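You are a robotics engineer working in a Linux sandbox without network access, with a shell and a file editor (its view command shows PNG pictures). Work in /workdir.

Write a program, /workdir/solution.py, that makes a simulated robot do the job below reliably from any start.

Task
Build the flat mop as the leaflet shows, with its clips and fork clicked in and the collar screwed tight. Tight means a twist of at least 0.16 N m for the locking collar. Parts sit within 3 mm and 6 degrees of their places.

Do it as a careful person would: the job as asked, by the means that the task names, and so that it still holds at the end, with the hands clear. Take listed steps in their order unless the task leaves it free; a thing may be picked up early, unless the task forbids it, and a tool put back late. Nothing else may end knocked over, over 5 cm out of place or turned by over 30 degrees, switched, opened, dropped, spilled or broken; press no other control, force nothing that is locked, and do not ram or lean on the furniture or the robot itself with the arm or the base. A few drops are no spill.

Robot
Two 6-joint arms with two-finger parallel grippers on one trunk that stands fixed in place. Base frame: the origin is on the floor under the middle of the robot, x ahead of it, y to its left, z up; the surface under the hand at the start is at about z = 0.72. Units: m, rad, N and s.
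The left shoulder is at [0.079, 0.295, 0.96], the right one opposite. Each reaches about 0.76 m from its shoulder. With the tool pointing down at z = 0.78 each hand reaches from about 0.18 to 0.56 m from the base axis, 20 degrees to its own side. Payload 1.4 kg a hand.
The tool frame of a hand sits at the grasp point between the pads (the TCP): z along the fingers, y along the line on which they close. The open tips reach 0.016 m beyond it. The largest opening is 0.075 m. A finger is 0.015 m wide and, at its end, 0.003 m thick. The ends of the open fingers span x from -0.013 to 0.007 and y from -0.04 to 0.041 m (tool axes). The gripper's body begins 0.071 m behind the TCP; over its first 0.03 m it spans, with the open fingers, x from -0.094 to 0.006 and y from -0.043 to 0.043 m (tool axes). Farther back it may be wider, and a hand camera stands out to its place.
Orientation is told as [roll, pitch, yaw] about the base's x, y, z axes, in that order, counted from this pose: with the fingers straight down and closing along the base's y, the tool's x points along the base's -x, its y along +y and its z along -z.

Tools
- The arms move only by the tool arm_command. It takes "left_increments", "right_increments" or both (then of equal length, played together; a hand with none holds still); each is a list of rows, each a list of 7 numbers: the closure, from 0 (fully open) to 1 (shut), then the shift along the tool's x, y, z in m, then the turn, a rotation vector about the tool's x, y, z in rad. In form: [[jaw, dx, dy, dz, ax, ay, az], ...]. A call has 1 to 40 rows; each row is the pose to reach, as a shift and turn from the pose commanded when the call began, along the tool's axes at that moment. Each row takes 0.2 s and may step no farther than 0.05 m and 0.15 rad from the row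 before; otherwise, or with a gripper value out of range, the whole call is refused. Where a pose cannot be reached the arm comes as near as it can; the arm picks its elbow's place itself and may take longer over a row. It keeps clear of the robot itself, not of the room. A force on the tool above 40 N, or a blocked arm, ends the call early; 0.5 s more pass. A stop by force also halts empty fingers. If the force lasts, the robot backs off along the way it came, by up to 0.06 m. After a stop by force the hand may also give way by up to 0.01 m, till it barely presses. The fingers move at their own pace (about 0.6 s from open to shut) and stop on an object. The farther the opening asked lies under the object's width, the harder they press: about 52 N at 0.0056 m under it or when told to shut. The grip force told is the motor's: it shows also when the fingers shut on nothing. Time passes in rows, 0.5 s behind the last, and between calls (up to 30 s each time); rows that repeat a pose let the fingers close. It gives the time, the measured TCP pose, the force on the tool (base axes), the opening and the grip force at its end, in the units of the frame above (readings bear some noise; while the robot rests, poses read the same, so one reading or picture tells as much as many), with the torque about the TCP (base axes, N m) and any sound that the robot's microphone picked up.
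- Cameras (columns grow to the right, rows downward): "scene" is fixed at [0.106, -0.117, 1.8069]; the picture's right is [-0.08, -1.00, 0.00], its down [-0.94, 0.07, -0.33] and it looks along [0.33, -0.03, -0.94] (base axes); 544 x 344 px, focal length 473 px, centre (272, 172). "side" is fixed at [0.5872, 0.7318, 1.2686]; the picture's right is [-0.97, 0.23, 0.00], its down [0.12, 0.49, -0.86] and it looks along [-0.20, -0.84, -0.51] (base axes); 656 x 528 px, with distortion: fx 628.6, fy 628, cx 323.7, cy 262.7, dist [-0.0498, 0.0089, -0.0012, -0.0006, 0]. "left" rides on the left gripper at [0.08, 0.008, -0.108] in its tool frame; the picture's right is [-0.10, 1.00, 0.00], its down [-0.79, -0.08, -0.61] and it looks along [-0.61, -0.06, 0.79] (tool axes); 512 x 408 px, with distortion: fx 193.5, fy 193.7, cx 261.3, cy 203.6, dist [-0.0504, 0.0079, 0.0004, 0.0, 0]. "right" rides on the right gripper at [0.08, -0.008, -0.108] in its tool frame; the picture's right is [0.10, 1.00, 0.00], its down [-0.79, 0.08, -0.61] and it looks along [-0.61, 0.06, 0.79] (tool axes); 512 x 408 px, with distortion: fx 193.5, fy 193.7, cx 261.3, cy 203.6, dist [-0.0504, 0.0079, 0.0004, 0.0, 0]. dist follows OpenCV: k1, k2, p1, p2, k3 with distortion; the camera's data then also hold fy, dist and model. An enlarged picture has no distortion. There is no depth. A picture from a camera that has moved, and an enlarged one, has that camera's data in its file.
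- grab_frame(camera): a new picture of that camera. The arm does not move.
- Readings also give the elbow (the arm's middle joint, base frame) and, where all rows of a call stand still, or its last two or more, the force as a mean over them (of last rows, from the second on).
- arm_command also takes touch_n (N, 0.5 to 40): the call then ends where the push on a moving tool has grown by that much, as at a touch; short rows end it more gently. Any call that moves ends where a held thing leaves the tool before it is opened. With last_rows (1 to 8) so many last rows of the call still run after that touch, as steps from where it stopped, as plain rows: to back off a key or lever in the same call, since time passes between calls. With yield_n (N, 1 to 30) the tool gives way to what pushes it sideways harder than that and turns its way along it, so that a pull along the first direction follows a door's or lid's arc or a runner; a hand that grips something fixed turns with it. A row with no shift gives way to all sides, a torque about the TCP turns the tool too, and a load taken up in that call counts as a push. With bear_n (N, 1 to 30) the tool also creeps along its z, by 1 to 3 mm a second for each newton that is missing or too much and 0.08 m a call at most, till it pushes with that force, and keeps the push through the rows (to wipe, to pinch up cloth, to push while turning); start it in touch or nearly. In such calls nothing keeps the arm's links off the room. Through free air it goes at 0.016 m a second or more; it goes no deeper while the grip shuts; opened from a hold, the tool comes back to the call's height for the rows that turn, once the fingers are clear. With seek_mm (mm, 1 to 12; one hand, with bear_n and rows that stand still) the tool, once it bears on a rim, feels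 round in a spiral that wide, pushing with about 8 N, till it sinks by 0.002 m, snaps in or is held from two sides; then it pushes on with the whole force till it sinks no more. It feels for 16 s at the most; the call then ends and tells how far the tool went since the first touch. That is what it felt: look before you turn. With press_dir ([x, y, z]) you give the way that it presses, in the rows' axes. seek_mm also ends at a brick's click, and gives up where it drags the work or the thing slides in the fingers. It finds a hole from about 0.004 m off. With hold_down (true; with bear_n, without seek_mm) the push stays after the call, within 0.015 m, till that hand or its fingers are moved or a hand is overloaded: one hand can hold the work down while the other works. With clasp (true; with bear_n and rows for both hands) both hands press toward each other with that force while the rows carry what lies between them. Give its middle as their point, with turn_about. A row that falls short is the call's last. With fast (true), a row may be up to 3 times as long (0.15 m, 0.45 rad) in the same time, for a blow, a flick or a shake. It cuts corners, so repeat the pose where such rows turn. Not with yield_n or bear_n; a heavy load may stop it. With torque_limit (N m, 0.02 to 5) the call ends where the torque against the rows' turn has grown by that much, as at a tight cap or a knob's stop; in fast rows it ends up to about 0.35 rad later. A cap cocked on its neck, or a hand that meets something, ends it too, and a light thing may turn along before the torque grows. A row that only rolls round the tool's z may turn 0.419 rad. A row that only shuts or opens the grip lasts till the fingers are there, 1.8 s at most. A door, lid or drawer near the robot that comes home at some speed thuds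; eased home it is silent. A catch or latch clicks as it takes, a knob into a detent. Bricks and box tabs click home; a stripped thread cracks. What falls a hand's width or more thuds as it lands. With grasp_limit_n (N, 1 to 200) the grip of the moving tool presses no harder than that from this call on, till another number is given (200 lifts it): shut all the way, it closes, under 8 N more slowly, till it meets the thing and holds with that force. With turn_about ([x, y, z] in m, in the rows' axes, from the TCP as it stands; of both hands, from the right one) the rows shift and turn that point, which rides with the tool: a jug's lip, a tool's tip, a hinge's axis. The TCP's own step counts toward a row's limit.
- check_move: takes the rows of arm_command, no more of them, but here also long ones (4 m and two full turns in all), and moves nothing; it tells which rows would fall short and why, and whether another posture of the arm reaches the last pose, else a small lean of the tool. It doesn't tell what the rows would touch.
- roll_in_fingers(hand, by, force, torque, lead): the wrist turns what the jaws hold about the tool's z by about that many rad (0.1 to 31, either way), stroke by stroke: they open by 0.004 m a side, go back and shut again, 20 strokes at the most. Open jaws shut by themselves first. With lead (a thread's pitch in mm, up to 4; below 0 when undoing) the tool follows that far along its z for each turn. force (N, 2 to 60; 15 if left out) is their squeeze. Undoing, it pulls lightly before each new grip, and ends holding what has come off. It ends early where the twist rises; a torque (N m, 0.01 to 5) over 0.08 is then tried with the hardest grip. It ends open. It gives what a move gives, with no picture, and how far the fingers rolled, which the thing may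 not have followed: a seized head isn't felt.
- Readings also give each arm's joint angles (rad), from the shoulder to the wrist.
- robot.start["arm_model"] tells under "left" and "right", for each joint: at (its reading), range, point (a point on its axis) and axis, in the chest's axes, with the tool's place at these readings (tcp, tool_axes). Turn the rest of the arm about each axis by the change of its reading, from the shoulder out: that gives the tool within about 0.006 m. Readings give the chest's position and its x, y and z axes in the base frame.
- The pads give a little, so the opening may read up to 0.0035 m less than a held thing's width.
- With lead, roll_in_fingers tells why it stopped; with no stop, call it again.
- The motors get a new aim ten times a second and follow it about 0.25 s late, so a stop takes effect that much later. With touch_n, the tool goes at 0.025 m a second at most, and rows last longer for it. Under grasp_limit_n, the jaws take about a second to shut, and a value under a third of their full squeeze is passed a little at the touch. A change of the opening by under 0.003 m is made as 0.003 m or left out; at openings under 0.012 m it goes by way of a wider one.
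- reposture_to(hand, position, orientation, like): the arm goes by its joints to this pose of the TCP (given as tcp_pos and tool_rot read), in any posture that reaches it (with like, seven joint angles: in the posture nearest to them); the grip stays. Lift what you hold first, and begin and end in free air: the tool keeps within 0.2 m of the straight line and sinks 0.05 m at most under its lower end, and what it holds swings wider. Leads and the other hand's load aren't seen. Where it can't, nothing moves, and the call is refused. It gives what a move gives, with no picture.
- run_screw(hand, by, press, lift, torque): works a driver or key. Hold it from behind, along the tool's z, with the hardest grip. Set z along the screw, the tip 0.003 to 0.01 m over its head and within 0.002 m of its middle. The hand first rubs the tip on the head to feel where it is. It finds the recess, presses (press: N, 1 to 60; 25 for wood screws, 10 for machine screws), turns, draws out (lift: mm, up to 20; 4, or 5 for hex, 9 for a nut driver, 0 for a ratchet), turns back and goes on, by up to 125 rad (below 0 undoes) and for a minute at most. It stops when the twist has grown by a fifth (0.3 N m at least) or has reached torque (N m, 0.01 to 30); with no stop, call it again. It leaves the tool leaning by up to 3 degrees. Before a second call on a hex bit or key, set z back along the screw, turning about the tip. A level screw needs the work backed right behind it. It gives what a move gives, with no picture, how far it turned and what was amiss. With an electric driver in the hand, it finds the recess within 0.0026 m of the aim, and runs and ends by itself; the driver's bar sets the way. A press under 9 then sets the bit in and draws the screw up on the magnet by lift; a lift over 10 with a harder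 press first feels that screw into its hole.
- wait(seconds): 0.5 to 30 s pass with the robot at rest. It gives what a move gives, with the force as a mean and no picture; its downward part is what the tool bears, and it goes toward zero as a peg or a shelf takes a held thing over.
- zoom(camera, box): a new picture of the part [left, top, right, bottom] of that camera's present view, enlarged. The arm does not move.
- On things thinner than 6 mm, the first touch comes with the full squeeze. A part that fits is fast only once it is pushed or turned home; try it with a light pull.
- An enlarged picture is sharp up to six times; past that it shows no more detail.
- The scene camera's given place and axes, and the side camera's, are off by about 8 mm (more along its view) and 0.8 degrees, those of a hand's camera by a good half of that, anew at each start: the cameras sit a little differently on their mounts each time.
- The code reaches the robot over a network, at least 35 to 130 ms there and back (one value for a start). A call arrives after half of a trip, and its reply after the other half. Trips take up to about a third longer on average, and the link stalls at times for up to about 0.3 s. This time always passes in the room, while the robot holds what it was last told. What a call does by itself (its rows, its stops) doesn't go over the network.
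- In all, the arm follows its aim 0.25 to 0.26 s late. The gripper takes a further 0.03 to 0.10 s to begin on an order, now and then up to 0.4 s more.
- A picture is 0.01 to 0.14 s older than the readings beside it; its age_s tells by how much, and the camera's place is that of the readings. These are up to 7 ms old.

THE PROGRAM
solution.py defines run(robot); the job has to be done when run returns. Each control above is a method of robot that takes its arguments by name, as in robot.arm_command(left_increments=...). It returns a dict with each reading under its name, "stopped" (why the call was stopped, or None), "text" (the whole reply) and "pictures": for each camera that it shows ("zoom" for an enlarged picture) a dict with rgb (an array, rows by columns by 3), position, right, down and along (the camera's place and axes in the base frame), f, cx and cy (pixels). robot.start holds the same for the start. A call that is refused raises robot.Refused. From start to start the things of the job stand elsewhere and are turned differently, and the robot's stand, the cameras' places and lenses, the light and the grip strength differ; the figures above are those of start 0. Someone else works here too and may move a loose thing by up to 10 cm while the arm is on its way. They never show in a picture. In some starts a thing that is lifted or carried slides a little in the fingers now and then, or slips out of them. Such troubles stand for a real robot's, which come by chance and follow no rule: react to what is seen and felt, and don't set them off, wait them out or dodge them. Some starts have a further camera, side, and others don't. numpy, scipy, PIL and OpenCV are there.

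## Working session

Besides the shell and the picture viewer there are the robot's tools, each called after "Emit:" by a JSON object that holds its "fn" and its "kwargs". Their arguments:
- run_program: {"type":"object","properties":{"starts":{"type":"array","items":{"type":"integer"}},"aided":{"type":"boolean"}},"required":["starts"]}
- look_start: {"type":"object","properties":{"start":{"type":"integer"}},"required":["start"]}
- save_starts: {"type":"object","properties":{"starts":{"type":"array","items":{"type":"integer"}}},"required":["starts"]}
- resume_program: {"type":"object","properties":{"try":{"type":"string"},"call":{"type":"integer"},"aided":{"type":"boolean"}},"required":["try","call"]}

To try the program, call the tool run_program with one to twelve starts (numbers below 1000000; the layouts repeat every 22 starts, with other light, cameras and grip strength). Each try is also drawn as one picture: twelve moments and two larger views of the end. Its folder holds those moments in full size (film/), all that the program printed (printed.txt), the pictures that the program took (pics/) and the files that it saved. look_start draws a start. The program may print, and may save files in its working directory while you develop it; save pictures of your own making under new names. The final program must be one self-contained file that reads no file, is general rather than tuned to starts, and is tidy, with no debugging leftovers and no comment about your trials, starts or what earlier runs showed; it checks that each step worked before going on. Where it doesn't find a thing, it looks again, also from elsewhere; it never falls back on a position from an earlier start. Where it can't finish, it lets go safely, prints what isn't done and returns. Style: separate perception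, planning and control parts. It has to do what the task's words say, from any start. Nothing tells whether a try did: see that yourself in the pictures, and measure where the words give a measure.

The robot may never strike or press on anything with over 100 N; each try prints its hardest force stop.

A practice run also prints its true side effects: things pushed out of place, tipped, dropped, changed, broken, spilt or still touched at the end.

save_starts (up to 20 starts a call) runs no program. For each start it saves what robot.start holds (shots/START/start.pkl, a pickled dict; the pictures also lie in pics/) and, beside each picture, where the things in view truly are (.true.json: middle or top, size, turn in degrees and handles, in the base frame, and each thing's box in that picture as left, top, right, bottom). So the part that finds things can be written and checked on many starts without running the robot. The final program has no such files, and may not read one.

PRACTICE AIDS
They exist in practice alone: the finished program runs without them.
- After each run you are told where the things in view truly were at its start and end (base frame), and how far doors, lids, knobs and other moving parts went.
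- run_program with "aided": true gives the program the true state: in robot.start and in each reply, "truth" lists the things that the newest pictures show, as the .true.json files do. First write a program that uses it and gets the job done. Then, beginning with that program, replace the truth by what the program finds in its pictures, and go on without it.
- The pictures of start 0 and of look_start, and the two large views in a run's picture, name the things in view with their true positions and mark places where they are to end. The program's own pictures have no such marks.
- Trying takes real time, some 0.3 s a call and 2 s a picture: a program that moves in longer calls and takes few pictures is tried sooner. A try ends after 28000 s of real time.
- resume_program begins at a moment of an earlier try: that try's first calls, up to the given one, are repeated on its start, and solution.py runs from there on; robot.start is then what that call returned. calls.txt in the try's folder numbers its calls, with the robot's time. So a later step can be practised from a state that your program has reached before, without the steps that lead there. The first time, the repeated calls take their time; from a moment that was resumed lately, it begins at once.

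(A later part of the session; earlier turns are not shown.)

Emit:
{"fn": "run_program", "kwargs": {"starts": [205,206,207,208,209,210,211,212,213,214,215,222]}}

```text
start 205: the program ran to its end; ended at 1445 s after 883 calls; force stops 0; side effects: none; picture: runs/108_start205/film.png
truly, at the start (base frame, m): mop plate middle [0.409, -0.045, 0.729], turned 0.0 degrees; handle socket middle [0.421, -0.249, 0.759], turned -46.0 degrees; pivot pin middle [0.436, -0.326, 0.728], turned 151.0 degrees; handle tube middle [0.575, -0.222, 0.834], turned -80.0 degrees; cloth clip middle [0.392, 0.312, 0.73], turned 156.0 degrees; cloth clip middle [0.629, 0.0, 0.73], turned 110.0 degrees; cloth clip middle [0.495, 0.203, 0.73], turned -143.0 degrees; cloth clip middle [0.546, 0.108, 0.73], turned 71.0 degrees; swivel fork middle [0.356, 0.185, 0.736], turned 109.0 degrees; locking collar middle [0.477, -0.187, 0.733], turned 83.0 degrees; brown card box lid flap middle [0.583, 0.425, 0.721], turned to 0.0 degrees (shut 90.0, open 0.0); brown card box right lid wing middle [0.482, 0.521, 0.721], turned to 0.0 degrees (shut 90.0, open 0.0); handle stand middle [0.575, -0.222, 0.745], turned -80.0 degrees
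truly, at the end (base frame, m): mop plate middle [0.404, -0.044, 0.729], turned 0.0 degrees; handle socket middle [0.404, -0.044, 0.783], turned 178.0 degrees; pivot pin middle [0.415, -0.044, 0.762], turned 0.0 degrees; handle tube middle [0.404, -0.044, 0.888], turned -47.0 degrees; cloth clip middle [0.499, -0.021, 0.739], turned -94.0 degrees; cloth clip middle [0.309, -0.067, 0.739], turned 7.0 degrees; cloth clip middle [0.499, -0.067, 0.739], turned 138.0 degrees; cloth clip middle [0.309, -0.021, 0.739], turned -157.0 degrees; swivel fork middle [0.404, -0.044, 0.751], turned 0.0 degrees; locking collar middle [0.404, -0.044, 0.817], turned -31.0 degrees; brown card box right lid wing middle [0.482, 0.521, 0.721], turned to 0.0 degrees (shut 90.0, open 0.0)
truly, parts that move: brown card box lid flap turns from 90 (shut) to 0 (open) degrees: 0 at the start, 0 to 0 on the way, 0 at the end; brown card box right lid wing turns from 90 (shut) to 0 (open) degrees: 0 at the start, 0 to 0 on the way, 0 at the end; brown card box lid turns from 90 (shut) to 0 (open) degrees: 0 at the start, 0 to 0 on the way, 0 at the end; brown card box left lid wing turns from 90 (shut) to 0 (open) degrees: 0 at the start, 0 to 0 on the way, 0 at the end; brown card box right back ear turns from 90 (shut) to 0 (open) degrees: 0 at the start, 0 to 0 on the way, 0 at the end; brown card box back wall turns from 90 (shut) to 0 (open) degrees: -0 at the start, -0 to -0 on the way, -0 at the end
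The clip has clicked in.
Trouble: the fingers missed the clip.
The clip has clicked in.
The clip has clicked in.
The clip has clicked in.
The fork has clicked in.
The socket is on.
The pin is on.
The tube is on.
Trouble: the collar has slid too far in the fingers.
The collar is on.
The collar has taken a twist of 0.23 N m.
Done.

start 206: the program ran to its end; ended at 1448 s after 867 calls; force stops 0; side effects: none; picture: runs/108_start206/film.png
truly, at the start (base frame, m): mop plate middle [0.458, -0.11, 0.729], turned -90.0 degrees; handle socket middle [0.581, 0.0, 0.759], turned -130.0 degrees; pivot pin middle [0.658, -0.214, 0.728], turned -69.0 degrees; handle tube middle [0.444, -0.36, 0.834], turned -91.0 degrees; cloth clip middle [0.45, 0.165, 0.73], turned -40.0 degrees; cloth clip middle [0.363, 0.098, 0.73], turned 134.0 degrees; cloth clip middle [0.436, 0.078, 0.73], turned 141.0 degrees; cloth clip middle [0.36, -0.254, 0.73], turned 141.0 degrees; swivel fork middle [0.651, 0.039, 0.736], turned -74.0 degrees; locking collar middle [0.574, -0.237, 0.733], turned 83.0 degrees; handle stand middle [0.444, -0.36, 0.745], turned -91.0 degrees; brown card box right lid wing middle [0.432, 0.371, 0.721], turned to 0.0 degrees (shut 90.0, open 0.0); brown card box lid flap middle [0.533, 0.275, 0.721], turned to 0.0 degrees (shut 90.0, open 0.0)
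truly, at the end (base frame, m): mop plate middle [0.46, -0.109, 0.729], turned -90.0 degrees; handle socket middle [0.461, -0.109, 0.783], turned -90.0 degrees; pivot pin middle [0.46, -0.12, 0.762], turned -89.0 degrees; handle tube middle [0.461, -0.109, 0.888], turned 158.0 degrees; cloth clip middle [0.484, -0.014, 0.739], turned 101.0 degrees; cloth clip middle [0.483, -0.204, 0.739], turned 128.0 degrees; cloth clip middle [0.438, -0.014, 0.739], turned -16.0 degrees; cloth clip middle [0.437, -0.204, 0.739], turned 179.0 degrees; swivel fork middle [0.46, -0.109, 0.751], turned 91.0 degrees; locking collar middle [0.461, -0.109, 0.817], turned 139.0 degrees; handle stand middle [0.443, -0.36, 0.745], turned -91.0 degrees; brown card box right lid wing middle [0.432, 0.371, 0.721], turned to 0.0 degrees (shut 90.0, open 0.0); brown card box right back ear middle [0.422, 0.478, 0.721], turned to 0.0 degrees (shut 90.0, open 0.0); brown card box right side middle [0.422, 0.587, 0.721], turned to 0.0 degrees (shut 90.0, open 0.0); brown card box lid middle [0.533, 0.374, 0.721], turned to 0.0 degrees (shut 90.0, open 0.0); brown card box lid flap middle [0.533, 0.275, 0.721], turned to 0.0 degrees (shut 90.0, open 0.0)
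truly, parts that move: brown card box right lid wing turns from 90 (shut) to 0 (open) degrees: 0 at the start, 0 to 0 on the way, 0 at the end; brown card box lid flap turns from 90 (shut) to 0 (open) degrees: 0 at the start, 0 to 0 on the way, 0 at the end; brown card box right back ear turns from 90 (shut) to 0 (open) degrees: 0 at the start, 0 to 0 on the way, 0 at the end; brown card box right side turns from 90 (shut) to 0 (open) degrees: 0 at the start, 0 to 0 on the way, 0 at the end; brown card box lid turns from 90 (shut) to 0 (open) degrees: 0 at the start, 0 to 0 on the way, 0 at the end; brown card box left lid wing turns from 90 (shut) to 0 (open) degrees: 0 at the start, 0 to 0 on the way, 0 at the end; brown card box back wall turns from 90 (shut) to 0 (open) degrees: -0 at the start, -0 to -0 on the way, -0 at the end; brown card box left back ear turns from 90 (shut) to 0 (open) degrees: 0 at the start, 0 to 0 on the way, 0 at the end
The clip has clicked in.
The clip has clicked in.
The clip has clicked in.
The clip has clicked in.
The fork has clicked in.
The socket is on.
The pin is on.
The tube is on.
The collar is on.
The collar has taken a twist of 0.24 N m.
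Done.

start 207: the program ran to its end; ended at 1409 s after 869 calls; force stops 0; side effects: none; picture: runs/108_start207/film.png
truly, at the start (base frame, m): mop plate middle [0.349, -0.416, 0.729], turned -74.0 degrees; handle socket middle [0.531, -0.322, 0.759], turned -126.0 degrees; pivot pin middle [0.479, -0.39, 0.728], turned -84.0 degrees; handle tube middle [0.537, -0.509, 0.834], turned -92.0 degrees; cloth clip middle [0.366, -0.18, 0.73], turned 17.0 degrees; cloth clip middle [0.54, -0.169, 0.73], turned 156.0 degrees; cloth clip middle [0.621, -0.262, 0.73], turned 28.0 degrees; cloth clip middle [0.349, -0.102, 0.73], turned 5.0 degrees; swivel fork middle [0.559, 0.054, 0.736], turned -9.0 degrees; locking collar middle [0.588, -0.41, 0.733], turned 11.0 degrees; handle stand middle [0.537, -0.509, 0.745], turned -92.0 degrees; brown card box lid flap middle [0.533, 0.175, 0.721], turned to 0.0 degrees (shut 90.0, open 0.0); brown card box right lid wing middle [0.432, 0.271, 0.721], turned to 0.0 degrees (shut 90.0, open 0.0)
truly, at the end (base frame, m): mop plate middle [0.347, -0.417, 0.729], turned -75.0 degrees; handle socket middle [0.347, -0.417, 0.783], turned -78.0 degrees; pivot pin middle [0.35, -0.428, 0.762], turned -75.0 degrees; handle tube middle [0.347, -0.417, 0.888], turned 136.0 degrees; cloth clip middle [0.349, -0.514, 0.739], turned -74.0 degrees; cloth clip middle [0.344, -0.319, 0.739], turned -107.0 degrees; cloth clip middle [0.3, -0.331, 0.739], turned -46.0 degrees; cloth clip middle [0.393, -0.503, 0.739], turned -66.0 degrees; swivel fork middle [0.347, -0.417, 0.751], turned -75.0 degrees; locking collar middle [0.347, -0.417, 0.817], turned 10.0 degrees; brown card box right back ear middle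 [0.422, 0.378, 0.721], turned to 0.0 degrees (shut 90.0, open 0.0); brown card box right lid wing middle [0.432, 0.271, 0.721], turned to 0.0 degrees (shut 90.0, open 0.0); brown card box right side middle [0.422, 0.487, 0.721], turned to 0.0 degrees (shut 90.0, open 0.0); brown card box back wall middle [0.533, 0.378, 0.721], turned to -0.0 degrees (shut 90.0, open 0.0); brown card box right front ear middle [0.422, 0.596, 0.721], turned to -0.0 degrees (shut 90.0, open 0.0); brown card box lid middle [0.533, 0.274, 0.721], turned to 0.0 degrees (shut 90.0, open 0.0)
truly, parts that move: brown card box lid flap turns from 90 (shut) to 0 (open) degrees: 0 at the start, 0 to 0 on the way, 0 at the end; brown card box right lid wing turns from 90 (shut) to 0 (open) degrees: 0 at the start, 0 to 0 on the way, 0 at the end; brown card box right back ear turns from 90 (shut) to 0 (open) degrees: 0 at the start, 0 to 0 on the way, 0 at the end; brown card box right side turns from 90 (shut) to 0 (open) degrees: 0 at the start, 0 to 0 on the way, 0 at the end; brown card box back wall turns from 90 (shut) to 0 (open) degrees: -0 at the start, -0 to -0 on the way, -0 at the end; brown card box right front ear turns from 90 (shut) to 0 (open) degrees: -0 at the start, -0 to -0 on the way, -0 at the end; brown card box lid turns from 90 (shut) to 0 (open) degrees: 0 at the start, 0 to 0 on the way, 0 at the end; brown card box left lid wing turns from 90 (shut) to 0 (open) degrees: 0 at the start, 0 to 0 on the way, 0 at the end
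The clip has clicked in.
Trouble: the clip is not where it was.
The clip has clicked in.
The clip has clicked in.
The clip has clicked in.
The fork has clicked in.
The socket is on.
The pin is on.
The tube is on.
The collar is on.
The collar has taken a twist of 0.26 N m.
Done.

start 208: the program ran to its end; ended at 1419 s after 860 calls; force stops 0; side effects: none; picture: runs/108_start208/film.png
truly, at the start (base frame, m): mop plate middle [0.434, -0.162, 0.729], turned 30.0 degrees; handle socket middle [0.457, -0.32, 0.759], turned 105.0 degrees; pivot pin middle [0.716, -0.194, 0.728], turned 158.0 degrees; handle tube middle [0.549, -0.399, 0.834], turned -110.0 degrees; cloth clip middle [0.499, 0.085, 0.73], turned -88.0 degrees; cloth clip middle [0.441, 0.045, 0.73], turned -83.0 degrees; cloth clip middle [0.621, -0.092, 0.73], turned 168.0 degrees; cloth clip middle [0.72, 0.083, 0.73], turned 35.0 degrees; swivel fork middle [0.356, 0.121, 0.736], turned 83.0 degrees; locking collar middle [0.31, -0.406, 0.733], turned 99.0 degrees; brown card box lid flap middle [0.533, 0.275, 0.721], turned to 0.0 degrees (shut 90.0, open 0.0); brown card box right lid wing middle [0.432, 0.371, 0.721], turned to 0.0 degrees (shut 90.0, open 0.0); brown card box lid middle [0.533, 0.374, 0.721], turned to 0.0 degrees (shut 90.0, open 0.0); handle stand middle [0.549, -0.399, 0.745], turned -110.0 degrees; brown card box right back ear middle [0.422, 0.478, 0.721], turned to 0.0 degrees (shut 90.0, open 0.0)
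truly, at the end (base frame, m): mop plate middle [0.425, -0.169, 0.729], turned 29.0 degrees; handle socket middle [0.425, -0.169, 0.783], turned 25.0 degrees; pivot pin middle [0.435, -0.164, 0.762], turned 29.0 degrees; handle tube middle [0.425, -0.169, 0.888], turned 132.0 degrees; cloth clip middle [0.497, -0.102, 0.739], turned -122.0 degrees; cloth clip middle [0.519, -0.143, 0.739], turned 100.0 degrees; cloth clip middle [0.331, -0.195, 0.739], turned -167.0 degrees; cloth clip middle [0.353, -0.235, 0.739], turned 111.0 degrees; swivel fork middle [0.425, -0.169, 0.751], turned 28.0 degrees; locking collar middle [0.425, -0.169, 0.817], turned 34.0 degrees; brown card box right lid wing middle [0.432, 0.371, 0.721], turned to 0.0 degrees (shut 90.0, open 0.0); brown card box right back ear middle [0.422, 0.478, 0.721], turned to 0.0 degrees (shut 90.0, open 0.0); handle stand middle [0.549, -0.399, 0.745], turned -110.0 degrees; brown card box right side middle [0.422, 0.587, 0.721], turned to 0.0 degrees (shut 90.0, open 0.0); brown card box lid middle [0.533, 0.374, 0.721], turned to 0.0 degrees (shut 90.0, open 0.0); brown card box lid flap middle [0.533, 0.275, 0.721], turned to 0.0 degrees (shut 90.0, open 0.0)
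truly, parts that move: brown card box lid flap turns from 90 (shut) to 0 (open) degrees: 0 at the start, 0 to 0 on the way, 0 at the end; brown card box right lid wing turns from 90 (shut) to 0 (open) degrees: 0 at the start, 0 to 0 on the way, 0 at the end; brown card box lid turns from 90 (shut) to 0 (open) degrees: 0 at the start, 0 to 0 on the way, 0 at the end; brown card box right back ear turns from 90 (shut) to 0 (open) degrees: 0 at the start, 0 to 0 on the way, 0 at the end; brown card box right side turns from 90 (shut) to 0 (open) degrees: 0 at the start, 0 to 0 on the way, 0 at the end; brown card box left lid wing turns from 90 (shut) to 0 (open) degrees: 0 at the start, 0 to 0 on the way, 0 at the end; brown card box back wall turns from 90 (shut) to 0 (open) degrees: -0 at the start, -0 to -0 on the way, -0 at the end; brown card box left back ear turns from 90 (shut) to 0 (open) degrees: 0 at the start, 0 to 0 on the way, 0 at the end
The clip has clicked in.
The clip has clicked in.
The clip has clicked in.
The clip has clicked in.
The fork has clicked in.
The socket is on.
The pin is on.
The tube is on.
The collar is on.
The collar has taken a twist of 0.23 N m.
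Done.

start 209: the program ran to its end; ended at 1380 s after 871 calls; force stops 0; side effects: none; picture: runs/108_start209/film.png
truly, at the start (base frame, m): mop plate middle [0.487, -0.126, 0.729], turned 3.0 degrees; handle socket middle [0.414, -0.275, 0.759], turned 55.0 degrees; pivot pin middle [0.487, -0.262, 0.728], turned 123.0 degrees; handle tube middle [0.532, -0.391, 0.834], turned -70.0 degrees; cloth clip middle [0.533, -0.023, 0.73], turned -131.0 degrees; cloth clip middle [0.455, 0.165, 0.73], turned -172.0 degrees; cloth clip middle [0.455, -0.004, 0.73], turned -124.0 degrees; cloth clip middle [0.71, 0.095, 0.73], turned 50.0 degrees; swivel fork middle [0.63, 0.086, 0.736], turned 49.0 degrees; locking collar middle [0.295, -0.412, 0.733], turned 42.0 degrees; handle stand middle [0.532, -0.391, 0.745], turned -70.0 degrees; brown card box lid flap middle [0.533, 0.275, 0.721], turned to 0.0 degrees (shut 90.0, open 0.0); brown card box right lid wing middle [0.432, 0.371, 0.721], turned to 0.0 degrees (shut 90.0, open 0.0); brown card box lid middle [0.533, 0.374, 0.721], turned to 0.0 degrees (shut 90.0, open 0.0); brown card box right back ear middle [0.422, 0.478, 0.721], turned to 0.0 degrees (shut 90.0, open 0.0)
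truly, at the end (base frame, m): mop plate middle [0.492, -0.126, 0.729], turned 2.0 degrees; handle socket middle [0.492, -0.126, 0.783], turned 0.0 degrees; pivot pin middle [0.48, -0.126, 0.762], turned -177.0 degrees; handle tube middle [0.491, -0.126, 0.888], turned -46.0 degrees; cloth clip middle [0.397, -0.152, 0.739], turned 49.0 degrees; cloth clip middle [0.587, -0.145, 0.739], turned 145.0 degrees; cloth clip middle [0.586, -0.099, 0.739], turned 87.0 degrees; cloth clip middle [0.396, -0.106, 0.739], turned 64.0 degrees; swivel fork middle [0.491, -0.126, 0.751], turned -177.0 degrees; locking collar middle [0.492, -0.126, 0.817], turned -179.0 degrees; brown card box right lid wing middle [0.432, 0.371, 0.721], turned to 0.0 degrees (shut 90.0, open 0.0); brown card box right back ear middle [0.422, 0.478, 0.721], turned to 0.0 degrees (shut 90.0, open 0.0); handle stand middle [0.532, -0.391, 0.745], turned -70.0 degrees; brown card box right side middle [0.422, 0.587, 0.721], turned to 0.0 degrees (shut 90.0, open 0.0); brown card box lid middle [0.533, 0.374, 0.721], turned to 0.0 degrees (shut 90.0, open 0.0); brown card box lid flap middle [0.533, 0.275, 0.721], turned to 0.0 degrees (shut 90.0, open 0.0)
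truly, parts that move: brown card box lid flap turns from 90 (shut) to 0 (open) degrees: 0 at the start, 0 to 0 on the way, 0 at the end; brown card box right lid wing turns from 90 (shut) to 0 (open) degrees: 0 at the start, 0 to 0 on the way, 0 at the end; brown card box lid turns from 90 (shut) to 0 (open) degrees: 0 at the start, 0 to 0 on the way, 0 at the end; brown card box right back ear turns from 90 (shut) to 0 (open) degrees: 0 at the start, 0 to 0 on the way, 0 at the end; brown card box right side turns from 90 (shut) to 0 (open) degrees: 0 at the start, 0 to 0 on the way, 0 at the end; brown card box left lid wing turns from 90 (shut) to 0 (open) degrees: 0 at the start, 0 to 0 on the way, 0 at the end; brown card box left back ear turns from 90 (shut) to 0 (open) degrees: 0 at the start, 0 to 0 on the way, 0 at the end; brown card box back wall turns from 90 (shut) to 0 (open) degrees: -0 at the start, -0 to -0 on the way, -0 at the end
The clip has clicked in.
The clip has clicked in.
The clip has clicked in.
The clip has clicked in.
Trouble: the fork is not where it was.
The fork has clicked in.
The socket is on.
The pin is on.
The tube is on.
The collar is on.
The collar has taken a twist of 0.22 N m.
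Done.

start 210: the program ran to its end; ended at 1469 s after 887 calls; force stops 0; side effects: none; picture: runs/108_start210/film.png
truly, at the start (base frame, m): mop plate middle [0.373, 0.055, 0.729], turned 75.0 degrees; handle socket middle [0.576, -0.121, 0.759], turned -88.0 degrees; pivot pin middle [0.543, -0.319, 0.728], turned -37.0 degrees; handle tube middle [0.602, -0.198, 0.834], turned -77.0 degrees; cloth clip middle [0.539, 0.019, 0.73], turned 41.0 degrees; cloth clip middle [0.524, 0.306, 0.73], turned 4.0 degrees; cloth clip middle [0.733, 0.169, 0.73], turned -70.0 degrees; cloth clip middle [0.47, 0.306, 0.73], turned 158.0 degrees; swivel fork middle [0.313, 0.282, 0.736], turned -175.0 degrees; locking collar middle [0.37, -0.148, 0.733], turned 111.0 degrees; handle stand middle [0.602, -0.198, 0.745], turned -77.0 degrees
truly, at the end (base frame, m): mop plate middle [0.371, 0.053, 0.729], turned 75.0 degrees; handle socket middle [0.371, 0.053, 0.783], turned -108.0 degrees; pivot pin middle [0.374, 0.065, 0.762], turned 75.0 degrees; handle tube middle [0.371, 0.054, 0.888], turned -20.0 degrees; cloth clip middle [0.323, -0.032, 0.739], turned 42.0 degrees; cloth clip middle [0.374, 0.151, 0.739], turned -156.0 degrees; cloth clip middle [0.368, -0.044, 0.739], turned 3.0 degrees; cloth clip middle [0.418, 0.139, 0.739], turned 168.0 degrees; swivel fork middle [0.371, 0.053, 0.751], turned 75.0 degrees; locking collar middle [0.371, 0.053, 0.817], turned 11.0 degrees; brown card box right lid wing middle [0.482, 0.521, 0.721], turned to 0.0 degrees (shut 90.0, open 0.0)
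truly, parts that move: brown card box right lid wing turns from 90 (shut) to 0 (open) degrees: 0 at the start, 0 to 0 on the way, 0 at the end; brown card box lid flap turns from 90 (shut) to 0 (open) degrees: 0 at the start, 0 to 0 on the way, 0 at the end; brown card box lid turns from 90 (shut) to 0 (open) degrees: 0 at the start, 0 to 0 on the way, 0 at the end; brown card box left lid wing turns from 90 (shut) to 0 (open) degrees: 0 at the start, 0 to 0 on the way, 0 at the end; brown card box right back ear turns from 90 (shut) to 0 (open) degrees: 0 at the start, 0 to 0 on the way, 0 at the end; brown card box back wall turns from 90 (shut) to 0 (open) degrees: -0 at the start, -0 to -0 on the way, -0 at the end; brown card box left back ear turns from 90 (shut) to 0 (open) degrees: 0 at the start, 0 to 0 on the way, 0 at the end
The clip has clicked in.
The clip has clicked in.
The clip has clicked in.
The clip has clicked in.
The fork has clicked in.
The socket is on.
The pin is on.
The tube is on.
The collar is on.
The collar has taken a twist of 0.24 N m.
Done.

start 211: the program ran to its end; ended at 1432 s after 890 calls; force stops 0; side effects: none; picture: runs/108_start211/film.png
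truly, at the start (base frame, m): mop plate middle [0.402, -0.19, 0.729], turned -93.0 degrees; handle socket middle [0.576, -0.238, 0.759], turned 36.0 degrees; pivot pin middle [0.584, -0.079, 0.728], turned 1.0 degrees; handle tube middle [0.488, -0.466, 0.834], turned -112.0 degrees; cloth clip middle [0.488, 0.098, 0.73], turned -113.0 degrees; cloth clip middle [0.498, 0.015, 0.73], turned 145.0 degrees; cloth clip middle [0.465, 0.154, 0.73], turned -157.0 degrees; cloth clip middle [0.411, -0.009, 0.73], turned 130.0 degrees; swivel fork middle [0.291, 0.109, 0.736], turned -96.0 degrees; locking collar middle [0.46, -0.382, 0.733], turned -95.0 degrees; brown card box right lid wing middle [0.432, 0.321, 0.721], turned to 0.0 degrees (shut 90.0, open 0.0); brown card box lid flap middle [0.533, 0.225, 0.721], turned to 0.0 degrees (shut 90.0, open 0.0); brown card box lid middle [0.533, 0.324, 0.721], turned to 0.0 degrees (shut 90.0, open 0.0); handle stand middle [0.488, -0.466, 0.745], turned -112.0 degrees; brown card box right back ear middle [0.422, 0.428, 0.721], turned to 0.0 degrees (shut 90.0, open 0.0)
truly, at the end (base frame, m): mop plate middle [0.399, -0.19, 0.729], turned -94.0 degrees; handle socket middle [0.399, -0.19, 0.783], turned 82.0 degrees; pivot pin middle [0.398, -0.201, 0.762], turned -95.0 degrees; handle tube middle [0.399, -0.19, 0.888], turned 147.0 degrees; cloth clip middle [0.415, -0.287, 0.739], turned -166.0 degrees; cloth clip middle [0.383, -0.094, 0.738], turned 125.0 degrees; cloth clip middle [0.429, -0.097, 0.739], turned -163.0 degrees; cloth clip middle [0.369, -0.283, 0.739], turned -93.0 degrees; swivel fork middle [0.399, -0.19, 0.751], turned 85.0 degrees; locking collar middle [0.399, -0.19, 0.817], turned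 -21.0 degrees; brown card box right back ear middle [0.422, 0.428, 0.721], turned to 0.0 degrees (shut 90.0, open 0.0); brown card box right lid wing middle [0.432, 0.321, 0.721], turned to 0.0 degrees (shut 90.0, open 0.0); handle stand middle [0.488, -0.466, 0.745], turned -112.0 degrees; brown card box right side middle [0.422, 0.537, 0.721], turned to 0.0 degrees (shut 90.0, open 0.0); brown card box lid middle [0.533, 0.324, 0.721], turned to 0.0 degrees (shut 90.0, open 0.0); brown card box back wall middle [0.533, 0.428, 0.721], turned to -0.0 degrees (shut 90.0, open 0.0)
truly, parts that move: brown card box right lid wing turns from 90 (shut) to 0 (open) degrees: 0 at the start, 0 to 0 on the way, 0 at the end; brown card box lid flap turns from 90 (shut) to 0 (open) degrees: 0 at the start, 0 to 0 on the way, 0 at the end; brown card box lid turns from 90 (shut) to 0 (open) degrees: 0 at the start, 0 to 0 on the way, 0 at the end; brown card box right back ear turns from 90 (shut) to 0 (open) degrees: 0 at the start, 0 to 0 on the way, 0 at the end; brown card box right side turns from 90 (shut) to 0 (open) degrees: 0 at the start, 0 to 0 on the way, 0 at the end; brown card box back wall turns from 90 (shut) to 0 (open) degrees: -0 at the start, -0 to -0 on the way, -0 at the end; brown card box left lid wing turns from 90 (shut) to 0 (open) degrees: 0 at the start, 0 to 0 on the way, 0 at the end
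The clip has clicked in.
The clip has clicked in.
The clip has clicked in.
The clip has clicked in.
The fork has clicked in.
The socket is on.
The pin is on.
The tube is on.
The collar is on.
The collar has taken a twist of 0.24 N m.
Done.

start 212: the program ran to its end; ended at 1494 s after 918 calls; force stops 0; side effects: none; picture: runs/108_start212/film.png
truly, at the start (base frame, m): mop plate middle [0.361, -0.063, 0.729], turned 101.0 degrees; handle socket middle [0.529, -0.49, 0.759], turned -115.0 degrees; pivot pin middle [0.513, -0.134, 0.728], turned -142.0 degrees; handle tube middle [0.581, -0.301, 0.834], turned -69.0 degrees; cloth clip middle [0.527, -0.202, 0.73], turned -1.0 degrees; cloth clip middle [0.624, -0.187, 0.73], turned 148.0 degrees; cloth clip middle [0.322, 0.168, 0.73], turned -55.0 degrees; cloth clip middle [0.701, -0.078, 0.73], turned 152.0 degrees; swivel fork middle [0.628, 0.168, 0.736], turned -105.0 degrees; locking collar middle [0.314, -0.265, 0.733], turned -151.0 degrees; handle stand middle [0.581, -0.301, 0.745], turned -69.0 degrees; brown card box right lid wing middle [0.432, 0.371, 0.721], turned to 0.0 degrees (shut 90.0, open 0.0); brown card box lid flap middle [0.533, 0.275, 0.721], turned to 0.0 degrees (shut 90.0, open 0.0)
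truly, at the end (base frame, m): mop plate middle [0.362, -0.062, 0.729], turned 100.0 degrees; handle socket middle [0.362, -0.062, 0.783], turned -83.0 degrees; pivot pin middle [0.36, -0.051, 0.762], turned 100.0 degrees; handle tube middle [0.362, -0.062, 0.888], turned -23.0 degrees; cloth clip middle [0.4, -0.152, 0.739], turned -124.0 degrees; cloth clip middle [0.355, -0.16, 0.739], turned 44.0 degrees; cloth clip middle [0.323, 0.028, 0.739], turned -129.0 degrees; cloth clip middle [0.369, 0.035, 0.739], turned 158.0 degrees; swivel fork middle [0.362, -0.062, 0.751], turned 100.0 degrees; locking collar middle [0.362, -0.062, 0.817], turned -46.0 degrees; brown card box right lid wing middle [0.432, 0.371, 0.721], turned to 0.0 degrees (shut 90.0, open 0.0); brown card box right back ear middle [0.422, 0.478, 0.721], turned to 0.0 degrees (shut 90.0, open 0.0); brown card box right side middle [0.422, 0.587, 0.721], turned to 0.0 degrees (shut 90.0, open 0.0); brown card box lid middle [0.533, 0.374, 0.721], turned to 0.0 degrees (shut 90.0, open 0.0); brown card box lid flap middle [0.533, 0.275, 0.721], turned to 0.0 degrees (shut 90.0, open 0.0); brown card box back wall middle [0.533, 0.478, 0.721], turned to -0.0 degrees (shut 90.0, open 0.0)
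truly, parts that move: brown card box right lid wing turns from 90 (shut) to 0 (open) degrees: 0 at the start, 0 to 0 on the way, 0 at the end; brown card box lid flap turns from 90 (shut) to 0 (open) degrees: 0 at the start, 0 to 0 on the way, 0 at the end; brown card box right back ear turns from 90 (shut) to 0 (open) degrees: 0 at the start, 0 to 0 on the way, 0 at the end; brown card box right side turns from 90 (shut) to 0 (open) degrees: 0 at the start, 0 to 0 on the way, 0 at the end; brown card box lid turns from 90 (shut) to 0 (open) degrees: 0 at the start, 0 to 0 on the way, 0 at the end; brown card box back wall turns from 90 (shut) to 0 (open) degrees: -0 at the start, -0 to -0 on the way, -0 at the end; brown card box left lid wing turns from 90 (shut) to 0 (open) degrees: 0 at the start, 0 to 0 on the way, 0 at the end; brown card box left back ear turns from 90 (shut) to 0 (open) degrees: 0 at the start, 0 to 0 on the way, 0 at the end
The clip has clicked in.
The clip has clicked in.
The clip has clicked in.
The clip has clicked in.
The fork has clicked in.
The socket is on.
Trouble: the pin is not where it was.
The socket is on.
The pin is on.
The tube is on.
The collar is on.
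The collar has taken a twist of 0.20 N m.
Done.

start 213: the program ran to its end; ended at 1417 s after 887 calls; force stops 0; side effects: none; picture: runs/108_start213/film.png
truly, at the start (base frame, m): mop plate middle [0.336, -0.196, 0.729], turned 100.0 degrees; handle socket middle [0.271, -0.532, 0.759], turned 78.0 degrees; pivot pin middle [0.371, -0.461, 0.728], turned 5.0 degrees; handle tube middle [0.477, -0.374, 0.834], turned -86.0 degrees; cloth clip middle [0.535, -0.153, 0.73], turned -170.0 degrees; cloth clip middle [0.571, -0.287, 0.73], turned 52.0 degrees; cloth clip middle [0.496, -0.262, 0.73], turned -126.0 degrees; cloth clip middle [0.582, 0.064, 0.73], turned 173.0 degrees; swivel fork middle [0.459, -0.04, 0.736], turned -127.0 degrees; locking collar middle [0.401, -0.595, 0.733], turned -150.0 degrees; handle stand middle [0.477, -0.374, 0.745], turned -86.0 degrees; brown card box lid flap middle [0.533, 0.175, 0.721], turned to 0.0 degrees (shut 90.0, open 0.0); brown card box right lid wing middle [0.432, 0.271, 0.721], turned to 0.0 degrees (shut 90.0, open 0.0)
truly, at the end (base frame, m): mop plate middle [0.336, -0.2, 0.729], turned 99.0 degrees; handle socket middle [0.336, -0.2, 0.783], turned 96.0 degrees; pivot pin middle [0.334, -0.188, 0.762], turned 99.0 degrees; handle tube middle [0.336, -0.2, 0.888], turned -53.0 degrees; cloth clip middle [0.344, -0.102, 0.739], turned 30.0 degrees; cloth clip middle [0.329, -0.297, 0.739], turned -61.0 degrees; cloth clip middle [0.374, -0.29, 0.739], turned 167.0 degrees; cloth clip middle [0.298, -0.109, 0.739], turned 35.0 degrees; swivel fork middle [0.336, -0.2, 0.751], turned 99.0 degrees; locking collar middle [0.336, -0.2, 0.817], turned -93.0 degrees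; brown card box right back ear middle [0.422, 0.378, 0.721], turned to 0.0 degrees (shut 90.0, open 0.0); handle stand middle [0.477, -0.374, 0.745], turned -86.0 degrees; brown card box right lid wing middle [0.432, 0.271, 0.721], turned to 0.0 degrees (shut 90.0, open 0.0); brown card box right side middle [0.422, 0.487, 0.721], turned to 0.0 degrees (shut 90.0, open 0.0); brown card box back wall middle [0.533, 0.378, 0.721], turned to -0.0 degrees (shut 90.0, open 0.0); brown card box lid middle [0.533, 0.274, 0.721], turned to 0.0 degrees (shut 90.0, open 0.0)
truly, parts that move: brown card box lid flap turns from 90 (shut) to 0 (open) degrees: 0 at the start, 0 to 0 on the way, 0 at the end; brown card box right lid wing turns from 90 (shut) to 0 (open) degrees: 0 at the start, 0 to 0 on the way, 0 at the end; brown card box right back ear turns from 90 (shut) to 0 (open) degrees: 0 at the start, 0 to 0 on the way, 0 at the end; brown card box right side turns from 90 (shut) to 0 (open) degrees: 0 at the start, 0 to 0 on the way, 0 at the end; brown card box back wall turns from 90 (shut) to 0 (open) degrees: -0 at the start, -0 to -0 on the way, -0 at the end; brown card box lid turns from 90 (shut) to 0 (open) degrees: 0 at the start, 0 to 0 on the way, 0 at the end; brown card box right front ear turns from 90 (shut) to 0 (open) degrees: -0 at the start, -0 to -0 on the way, -0 at the end; brown card box left lid wing turns from 90 (shut) to 0 (open) degrees: 0 at the start, 0 to 0 on the way, 0 at the end
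The clip has clicked in.
The clip has clicked in.
Trouble: the clip is not where it was.
The clip has clicked in.
The clip has clicked in.
The fork has clicked in.
The socket is on.
The pin is on.
The tube is on.
The collar is on.
The collar has taken a twist of 0.23 N m.
Done.

start 214: the program ran to its end; ended at 1362 s after 868 calls; force stops 0; side effects: none; picture: runs/108_start214/film.png
truly, at the start (base frame, m): mop plate middle [0.458, -0.11, 0.729], turned -90.0 degrees; handle socket middle [0.449, -0.364, 0.759], turned 6.0 degrees; pivot pin middle [0.582, 0.001, 0.728], turned -64.0 degrees; handle tube middle [0.536, -0.329, 0.834], turned -80.0 degrees; cloth clip middle [0.365, 0.102, 0.73], turned 53.0 degrees; cloth clip middle [0.417, 0.19, 0.73], turned 40.0 degrees; cloth clip middle [0.505, 0.125, 0.73], turned -10.0 degrees; cloth clip middle [0.634, -0.078, 0.73], turned -130.0 degrees; swivel fork middle [0.354, -0.129, 0.736], turned -28.0 degrees; locking collar middle [0.679, -0.343, 0.733], turned -31.0 degrees; brown card box lid flap middle [0.533, 0.275, 0.721], turned to 0.0 degrees (shut 90.0, open 0.0); brown card box right lid wing middle [0.432, 0.371, 0.721], turned to 0.0 degrees (shut 90.0, open 0.0); handle stand middle [0.536, -0.329, 0.745], turned -80.0 degrees; brown card box lid middle [0.533, 0.374, 0.721], turned to 0.0 degrees (shut 90.0, open 0.0)
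truly, at the end (base frame, m): mop plate middle [0.458, -0.11, 0.729], turned -91.0 degrees; handle socket middle [0.458, -0.11, 0.783], turned 87.0 degrees; pivot pin middle [0.458, -0.099, 0.762], turned 90.0 degrees; handle tube middle [0.458, -0.11, 0.888], turned -48.0 degrees; cloth clip middle [0.479, -0.205, 0.739], turned 178.0 degrees; cloth clip middle [0.483, -0.015, 0.739], turned -171.0 degrees; cloth clip middle [0.437, -0.014, 0.739], turned -12.0 degrees; cloth clip middle [0.433, -0.204, 0.739], turned -78.0 degrees; swivel fork middle [0.458, -0.11, 0.751], turned -90.0 degrees; locking collar middle [0.458, -0.11, 0.817], turned 34.0 degrees; brown card box right lid wing middle [0.432, 0.371, 0.721], turned to 0.0 degrees (shut 90.0, open 0.0); brown card box right back ear middle [0.422, 0.478, 0.721], turned to 0.0 degrees (shut 90.0, open 0.0); handle stand middle [0.536, -0.328, 0.745], turned -80.0 degrees; brown card box right side middle [0.422, 0.587, 0.721], turned to 0.0 degrees (shut 90.0, open 0.0); brown card box lid middle [0.533, 0.374, 0.721], turned to 0.0 degrees (shut 90.0, open 0.0); brown card box lid flap middle [0.533, 0.275, 0.721], turned to 0.0 degrees (shut 90.0, open 0.0)
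truly, parts that move: brown card box lid flap turns from 90 (shut) to 0 (open) degrees: 0 at the start, 0 to 0 on the way, 0 at the end; brown card box right lid wing turns from 90 (shut) to 0 (open) degrees: 0 at the start, 0 to 0 on the way, 0 at the end; brown card box lid turns from 90 (shut) to 0 (open) degrees: 0 at the start, 0 to 0 on the way, 0 at the end; brown card box right back ear turns from 90 (shut) to 0 (open) degrees: 0 at the start, 0 to 0 on the way, 0 at the end; brown card box right side turns from 90 (shut) to 0 (open) degrees: 0 at the start, 0 to 0 on the way, 0 at the end; brown card box left lid wing turns from 90 (shut) to 0 (open) degrees: 0 at the start, 0 to 0 on the way, 0 at the end; brown card box back wall turns from 90 (shut) to 0 (open) degrees: -0 at the start, -0 to -0 on the way, -0 at the end
The clip has clicked in.
The clip has clicked in.
The clip has clicked in.
The clip has clicked in.
The fork has clicked in.
The socket is on.
The pin is on.
The tube is on.
The collar is on.
The collar has taken a twist of 0.23 N m.
Done.

start 215: the program ran to its end; ended at 1451 s after 871 calls; force stops 0; side effects: none; picture: runs/108_start215/film.png
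truly, at the start (base frame, m): mop plate middle [0.355, -0.061, 0.729], turned -108.0 degrees; handle socket middle [0.562, -0.376, 0.759], turned 77.0 degrees; pivot pin middle [0.651, 0.089, 0.728], turned -133.0 degrees; handle tube middle [0.604, -0.179, 0.834], turned -54.0 degrees; cloth clip middle [0.515, 0.02, 0.73], turned 121.0 degrees; cloth clip middle [0.376, 0.167, 0.73], turned 158.0 degrees; cloth clip middle [0.655, 0.177, 0.73], turned 112.0 degrees; cloth clip middle [0.514, 0.22, 0.73], turned 83.0 degrees; swivel fork middle [0.446, 0.163, 0.736], turned -55.0 degrees; locking collar middle [0.333, -0.279, 0.733], turned -98.0 degrees; handle stand middle [0.604, -0.179, 0.745], turned -54.0 degrees; brown card box lid flap middle [0.533, 0.375, 0.721], turned to 0.0 degrees (shut 90.0, open 0.0); brown card box right lid wing middle [0.432, 0.471, 0.721], turned to 0.0 degrees (shut 90.0, open 0.0)
truly, at the end (base frame, m): mop plate middle [0.349, -0.068, 0.729], turned -108.0 degrees; handle socket middle [0.349, -0.068, 0.783], turned 69.0 degrees; pivot pin middle [0.353, -0.057, 0.762], turned 71.0 degrees; handle tube middle [0.349, -0.068, 0.888], turned -11.0 degrees; cloth clip middle [0.357, 0.03, 0.739], turned -74.0 degrees; cloth clip middle [0.401, 0.015, 0.739], turned 173.0 degrees; cloth clip middle [0.297, -0.151, 0.739], turned 21.0 degrees; cloth clip middle [0.341, -0.165, 0.739], turned 51.0 degrees; swivel fork middle [0.349, -0.068, 0.751], turned 71.0 degrees; locking collar middle [0.349, -0.068, 0.817], turned -146.0 degrees; brown card box right lid wing middle [0.432, 0.471, 0.721], turned to 0.0 degrees (shut 90.0, open 0.0); brown card box right back ear middle [0.422, 0.578, 0.721], turned to 0.0 degrees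 (shut 90.0, open 0.0); brown card box lid flap middle [0.533, 0.375, 0.721], turned to 0.0 degrees (shut 90.0, open 0.0); brown card box lid middle [0.533, 0.474, 0.721], turned to 0.0 degrees (shut 90.0, open 0.0)
truly, parts that move: brown card box lid flap turns from 90 (shut) to 0 (open) degrees: 0 at the start, 0 to 0 on the way, 0 at the end; brown card box right lid wing turns from 90 (shut) to 0 (open) degrees: 0 at the start, 0 to 0 on the way, 0 at the end; brown card box right back ear turns from 90 (shut) to 0 (open) degrees: 0 at the start, 0 to 0 on the way, 0 at the end; brown card box lid turns from 90 (shut) to 0 (open) degrees: 0 at the start, 0 to 0 on the way, 0 at the end; brown card box left lid wing turns from 90 (shut) to 0 (open) degrees: 0 at the start, 0 to 0 on the way, 0 at the end; brown card box left back ear turns from 90 (shut) to 0 (open) degrees: 0 at the start, 0 to 0 on the way, 0 at the end; brown card box back wall turns from 90 (shut) to 0 (open) degrees: -0 at the start, -0 to -0 on the way, -0 at the end
The clip has clicked in.
The clip has clicked in.
The clip has clicked in.
The clip has clicked in.
The fork has clicked in.
The socket is on.
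The pin is on.
The tube is on.
The collar is on.
The collar has taken a twist of 0.22 N m.
Done.

start 222: the program ran to its end; ended at 659 s after 397 calls; force stops 0; side effects: none; picture: runs/108_start222/film.png
truly, at the start (base frame, m): mop plate middle [0.344, -0.077, 0.729], turned 164.0 degrees; handle socket middle [0.305, -0.205, 0.759], turned -100.0 degrees; pivot pin middle [0.41, 0.112, 0.728], turned -94.0 degrees; handle tube middle [0.563, -0.331, 0.834], turned -55.0 degrees; cloth clip middle [0.443, 0.187, 0.73], turned 107.0 degrees; cloth clip middle [0.54, -0.062, 0.73], turned -99.0 degrees; cloth clip middle [0.506, 0.059, 0.73], turned -36.0 degrees; cloth clip middle [0.643, 0.147, 0.73], turned -79.0 degrees; swivel fork middle [0.727, 0.165, 0.736], turned 65.0 degrees; locking collar middle [0.342, -0.33, 0.733], turned -22.0 degrees; brown card box lid flap middle [0.533, 0.325, 0.721], turned to 0.0 degrees (shut 90.0, open 0.0); brown card box right lid wing middle [0.432, 0.421, 0.721], turned to 0.0 degrees (shut 90.0, open 0.0); brown card box lid middle [0.533, 0.424, 0.721], turned to 0.0 degrees (shut 90.0, open 0.0); brown card box right back ear middle [0.422, 0.528, 0.721], turned to 0.0 degrees (shut 90.0, open 0.0); brown card box left lid wing middle [0.634, 0.421, 0.721], turned to 0.0 degrees (shut 90.0, open 0.0); brown card box back wall middle [0.533, 0.528, 0.721], turned to -0.0 degrees (shut 90.0, open 0.0)
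truly, at the end (base frame, m): mop plate middle [0.343, -0.078, 0.729], turned 164.0 degrees; handle socket middle [0.305, -0.205, 0.759], turned -100.0 degrees; pivot pin middle [0.41, 0.112, 0.728], turned -94.0 degrees; handle tube middle [0.563, -0.331, 0.834], turned -55.0 degrees; cloth clip middle [0.441, -0.082, 0.739], turned 152.0 degrees; cloth clip middle [0.246, -0.074, 0.739], turned 170.0 degrees; cloth clip middle [0.258, -0.03, 0.739], turned 21.0 degrees; cloth clip middle [0.428, -0.126, 0.739], turned -63.0 degrees; swivel fork middle [0.766, 0.222, 0.741], turned -41.0 degrees; locking collar middle [0.342, -0.33, 0.733], turned -22.0 degrees; brown card box right lid wing middle [0.432, 0.421, 0.721], turned to 0.0 degrees (shut 90.0, open 0.0); brown card box right back ear middle [0.422, 0.528, 0.721], turned to 0.0 degrees (shut 90.0, open 0.0); brown card box lid flap middle [0.533, 0.325, 0.721], turned to 0.0 degrees (shut 90.0, open 0.0); brown card box lid middle [0.533, 0.424, 0.721], turned to 0.0 degrees (shut 90.0, open 0.0); handle stand middle [0.563, -0.331, 0.745], turned -55.0 degrees
truly, parts that move: brown card box lid flap turns from 90 (shut) to 0 (open) degrees: 0 at the start, 0 to 0 on the way, 0 at the end; brown card box right lid wing turns from 90 (shut) to 0 (open) degrees: 0 at the start, 0 to 0 on the way, 0 at the end; brown card box lid turns from 90 (shut) to 0 (open) degrees: 0 at the start, 0 to 0 on the way, 0 at the end; brown card box right back ear turns from 90 (shut) to 0 (open) degrees: 0 at the start, 0 to 0 on the way, 0 at the end; brown card box left lid wing turns from 90 (shut) to 0 (open) degrees: 0 at the start, 0 to 0 on the way, 0 at the end; brown card box back wall turns from 90 (shut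) to 0 (open) degrees: -0 at the start, -0 to -0 on the way, -0 at the end; brown card box left back ear turns from 90 (shut) to 0 (open) degrees: 0 at the start, 0 to 0 on the way, 0 at the end; brown card box right side turns from 90 (shut) to 0 (open) degrees: 0 at the start, 0 to 0 on the way, 0 at the end
The clip has clicked in.
The clip has clicked in.
The clip has clicked in.
The clip has clicked in.
Trouble: the left arm stopped in row 13 (left hand): the held thing left the tool; the commanded pose is now the measured one.
Trouble: no hand can take the fork.
Trouble: no hand can take the fork.
Trouble: no hand can take the fork.
Trouble: no hand can take the fork.
Trouble: no hand can take the fork.
Trouble: no hand can take the fork.
Trouble: no hand can take the fork.
Trouble: no hand can take the fork.
Trouble: no hand can take the fork.
Not done: fit the fork, fit the socket, fit the pin, fit the tube, fit the collar, tighten the collar, set the pin square
```

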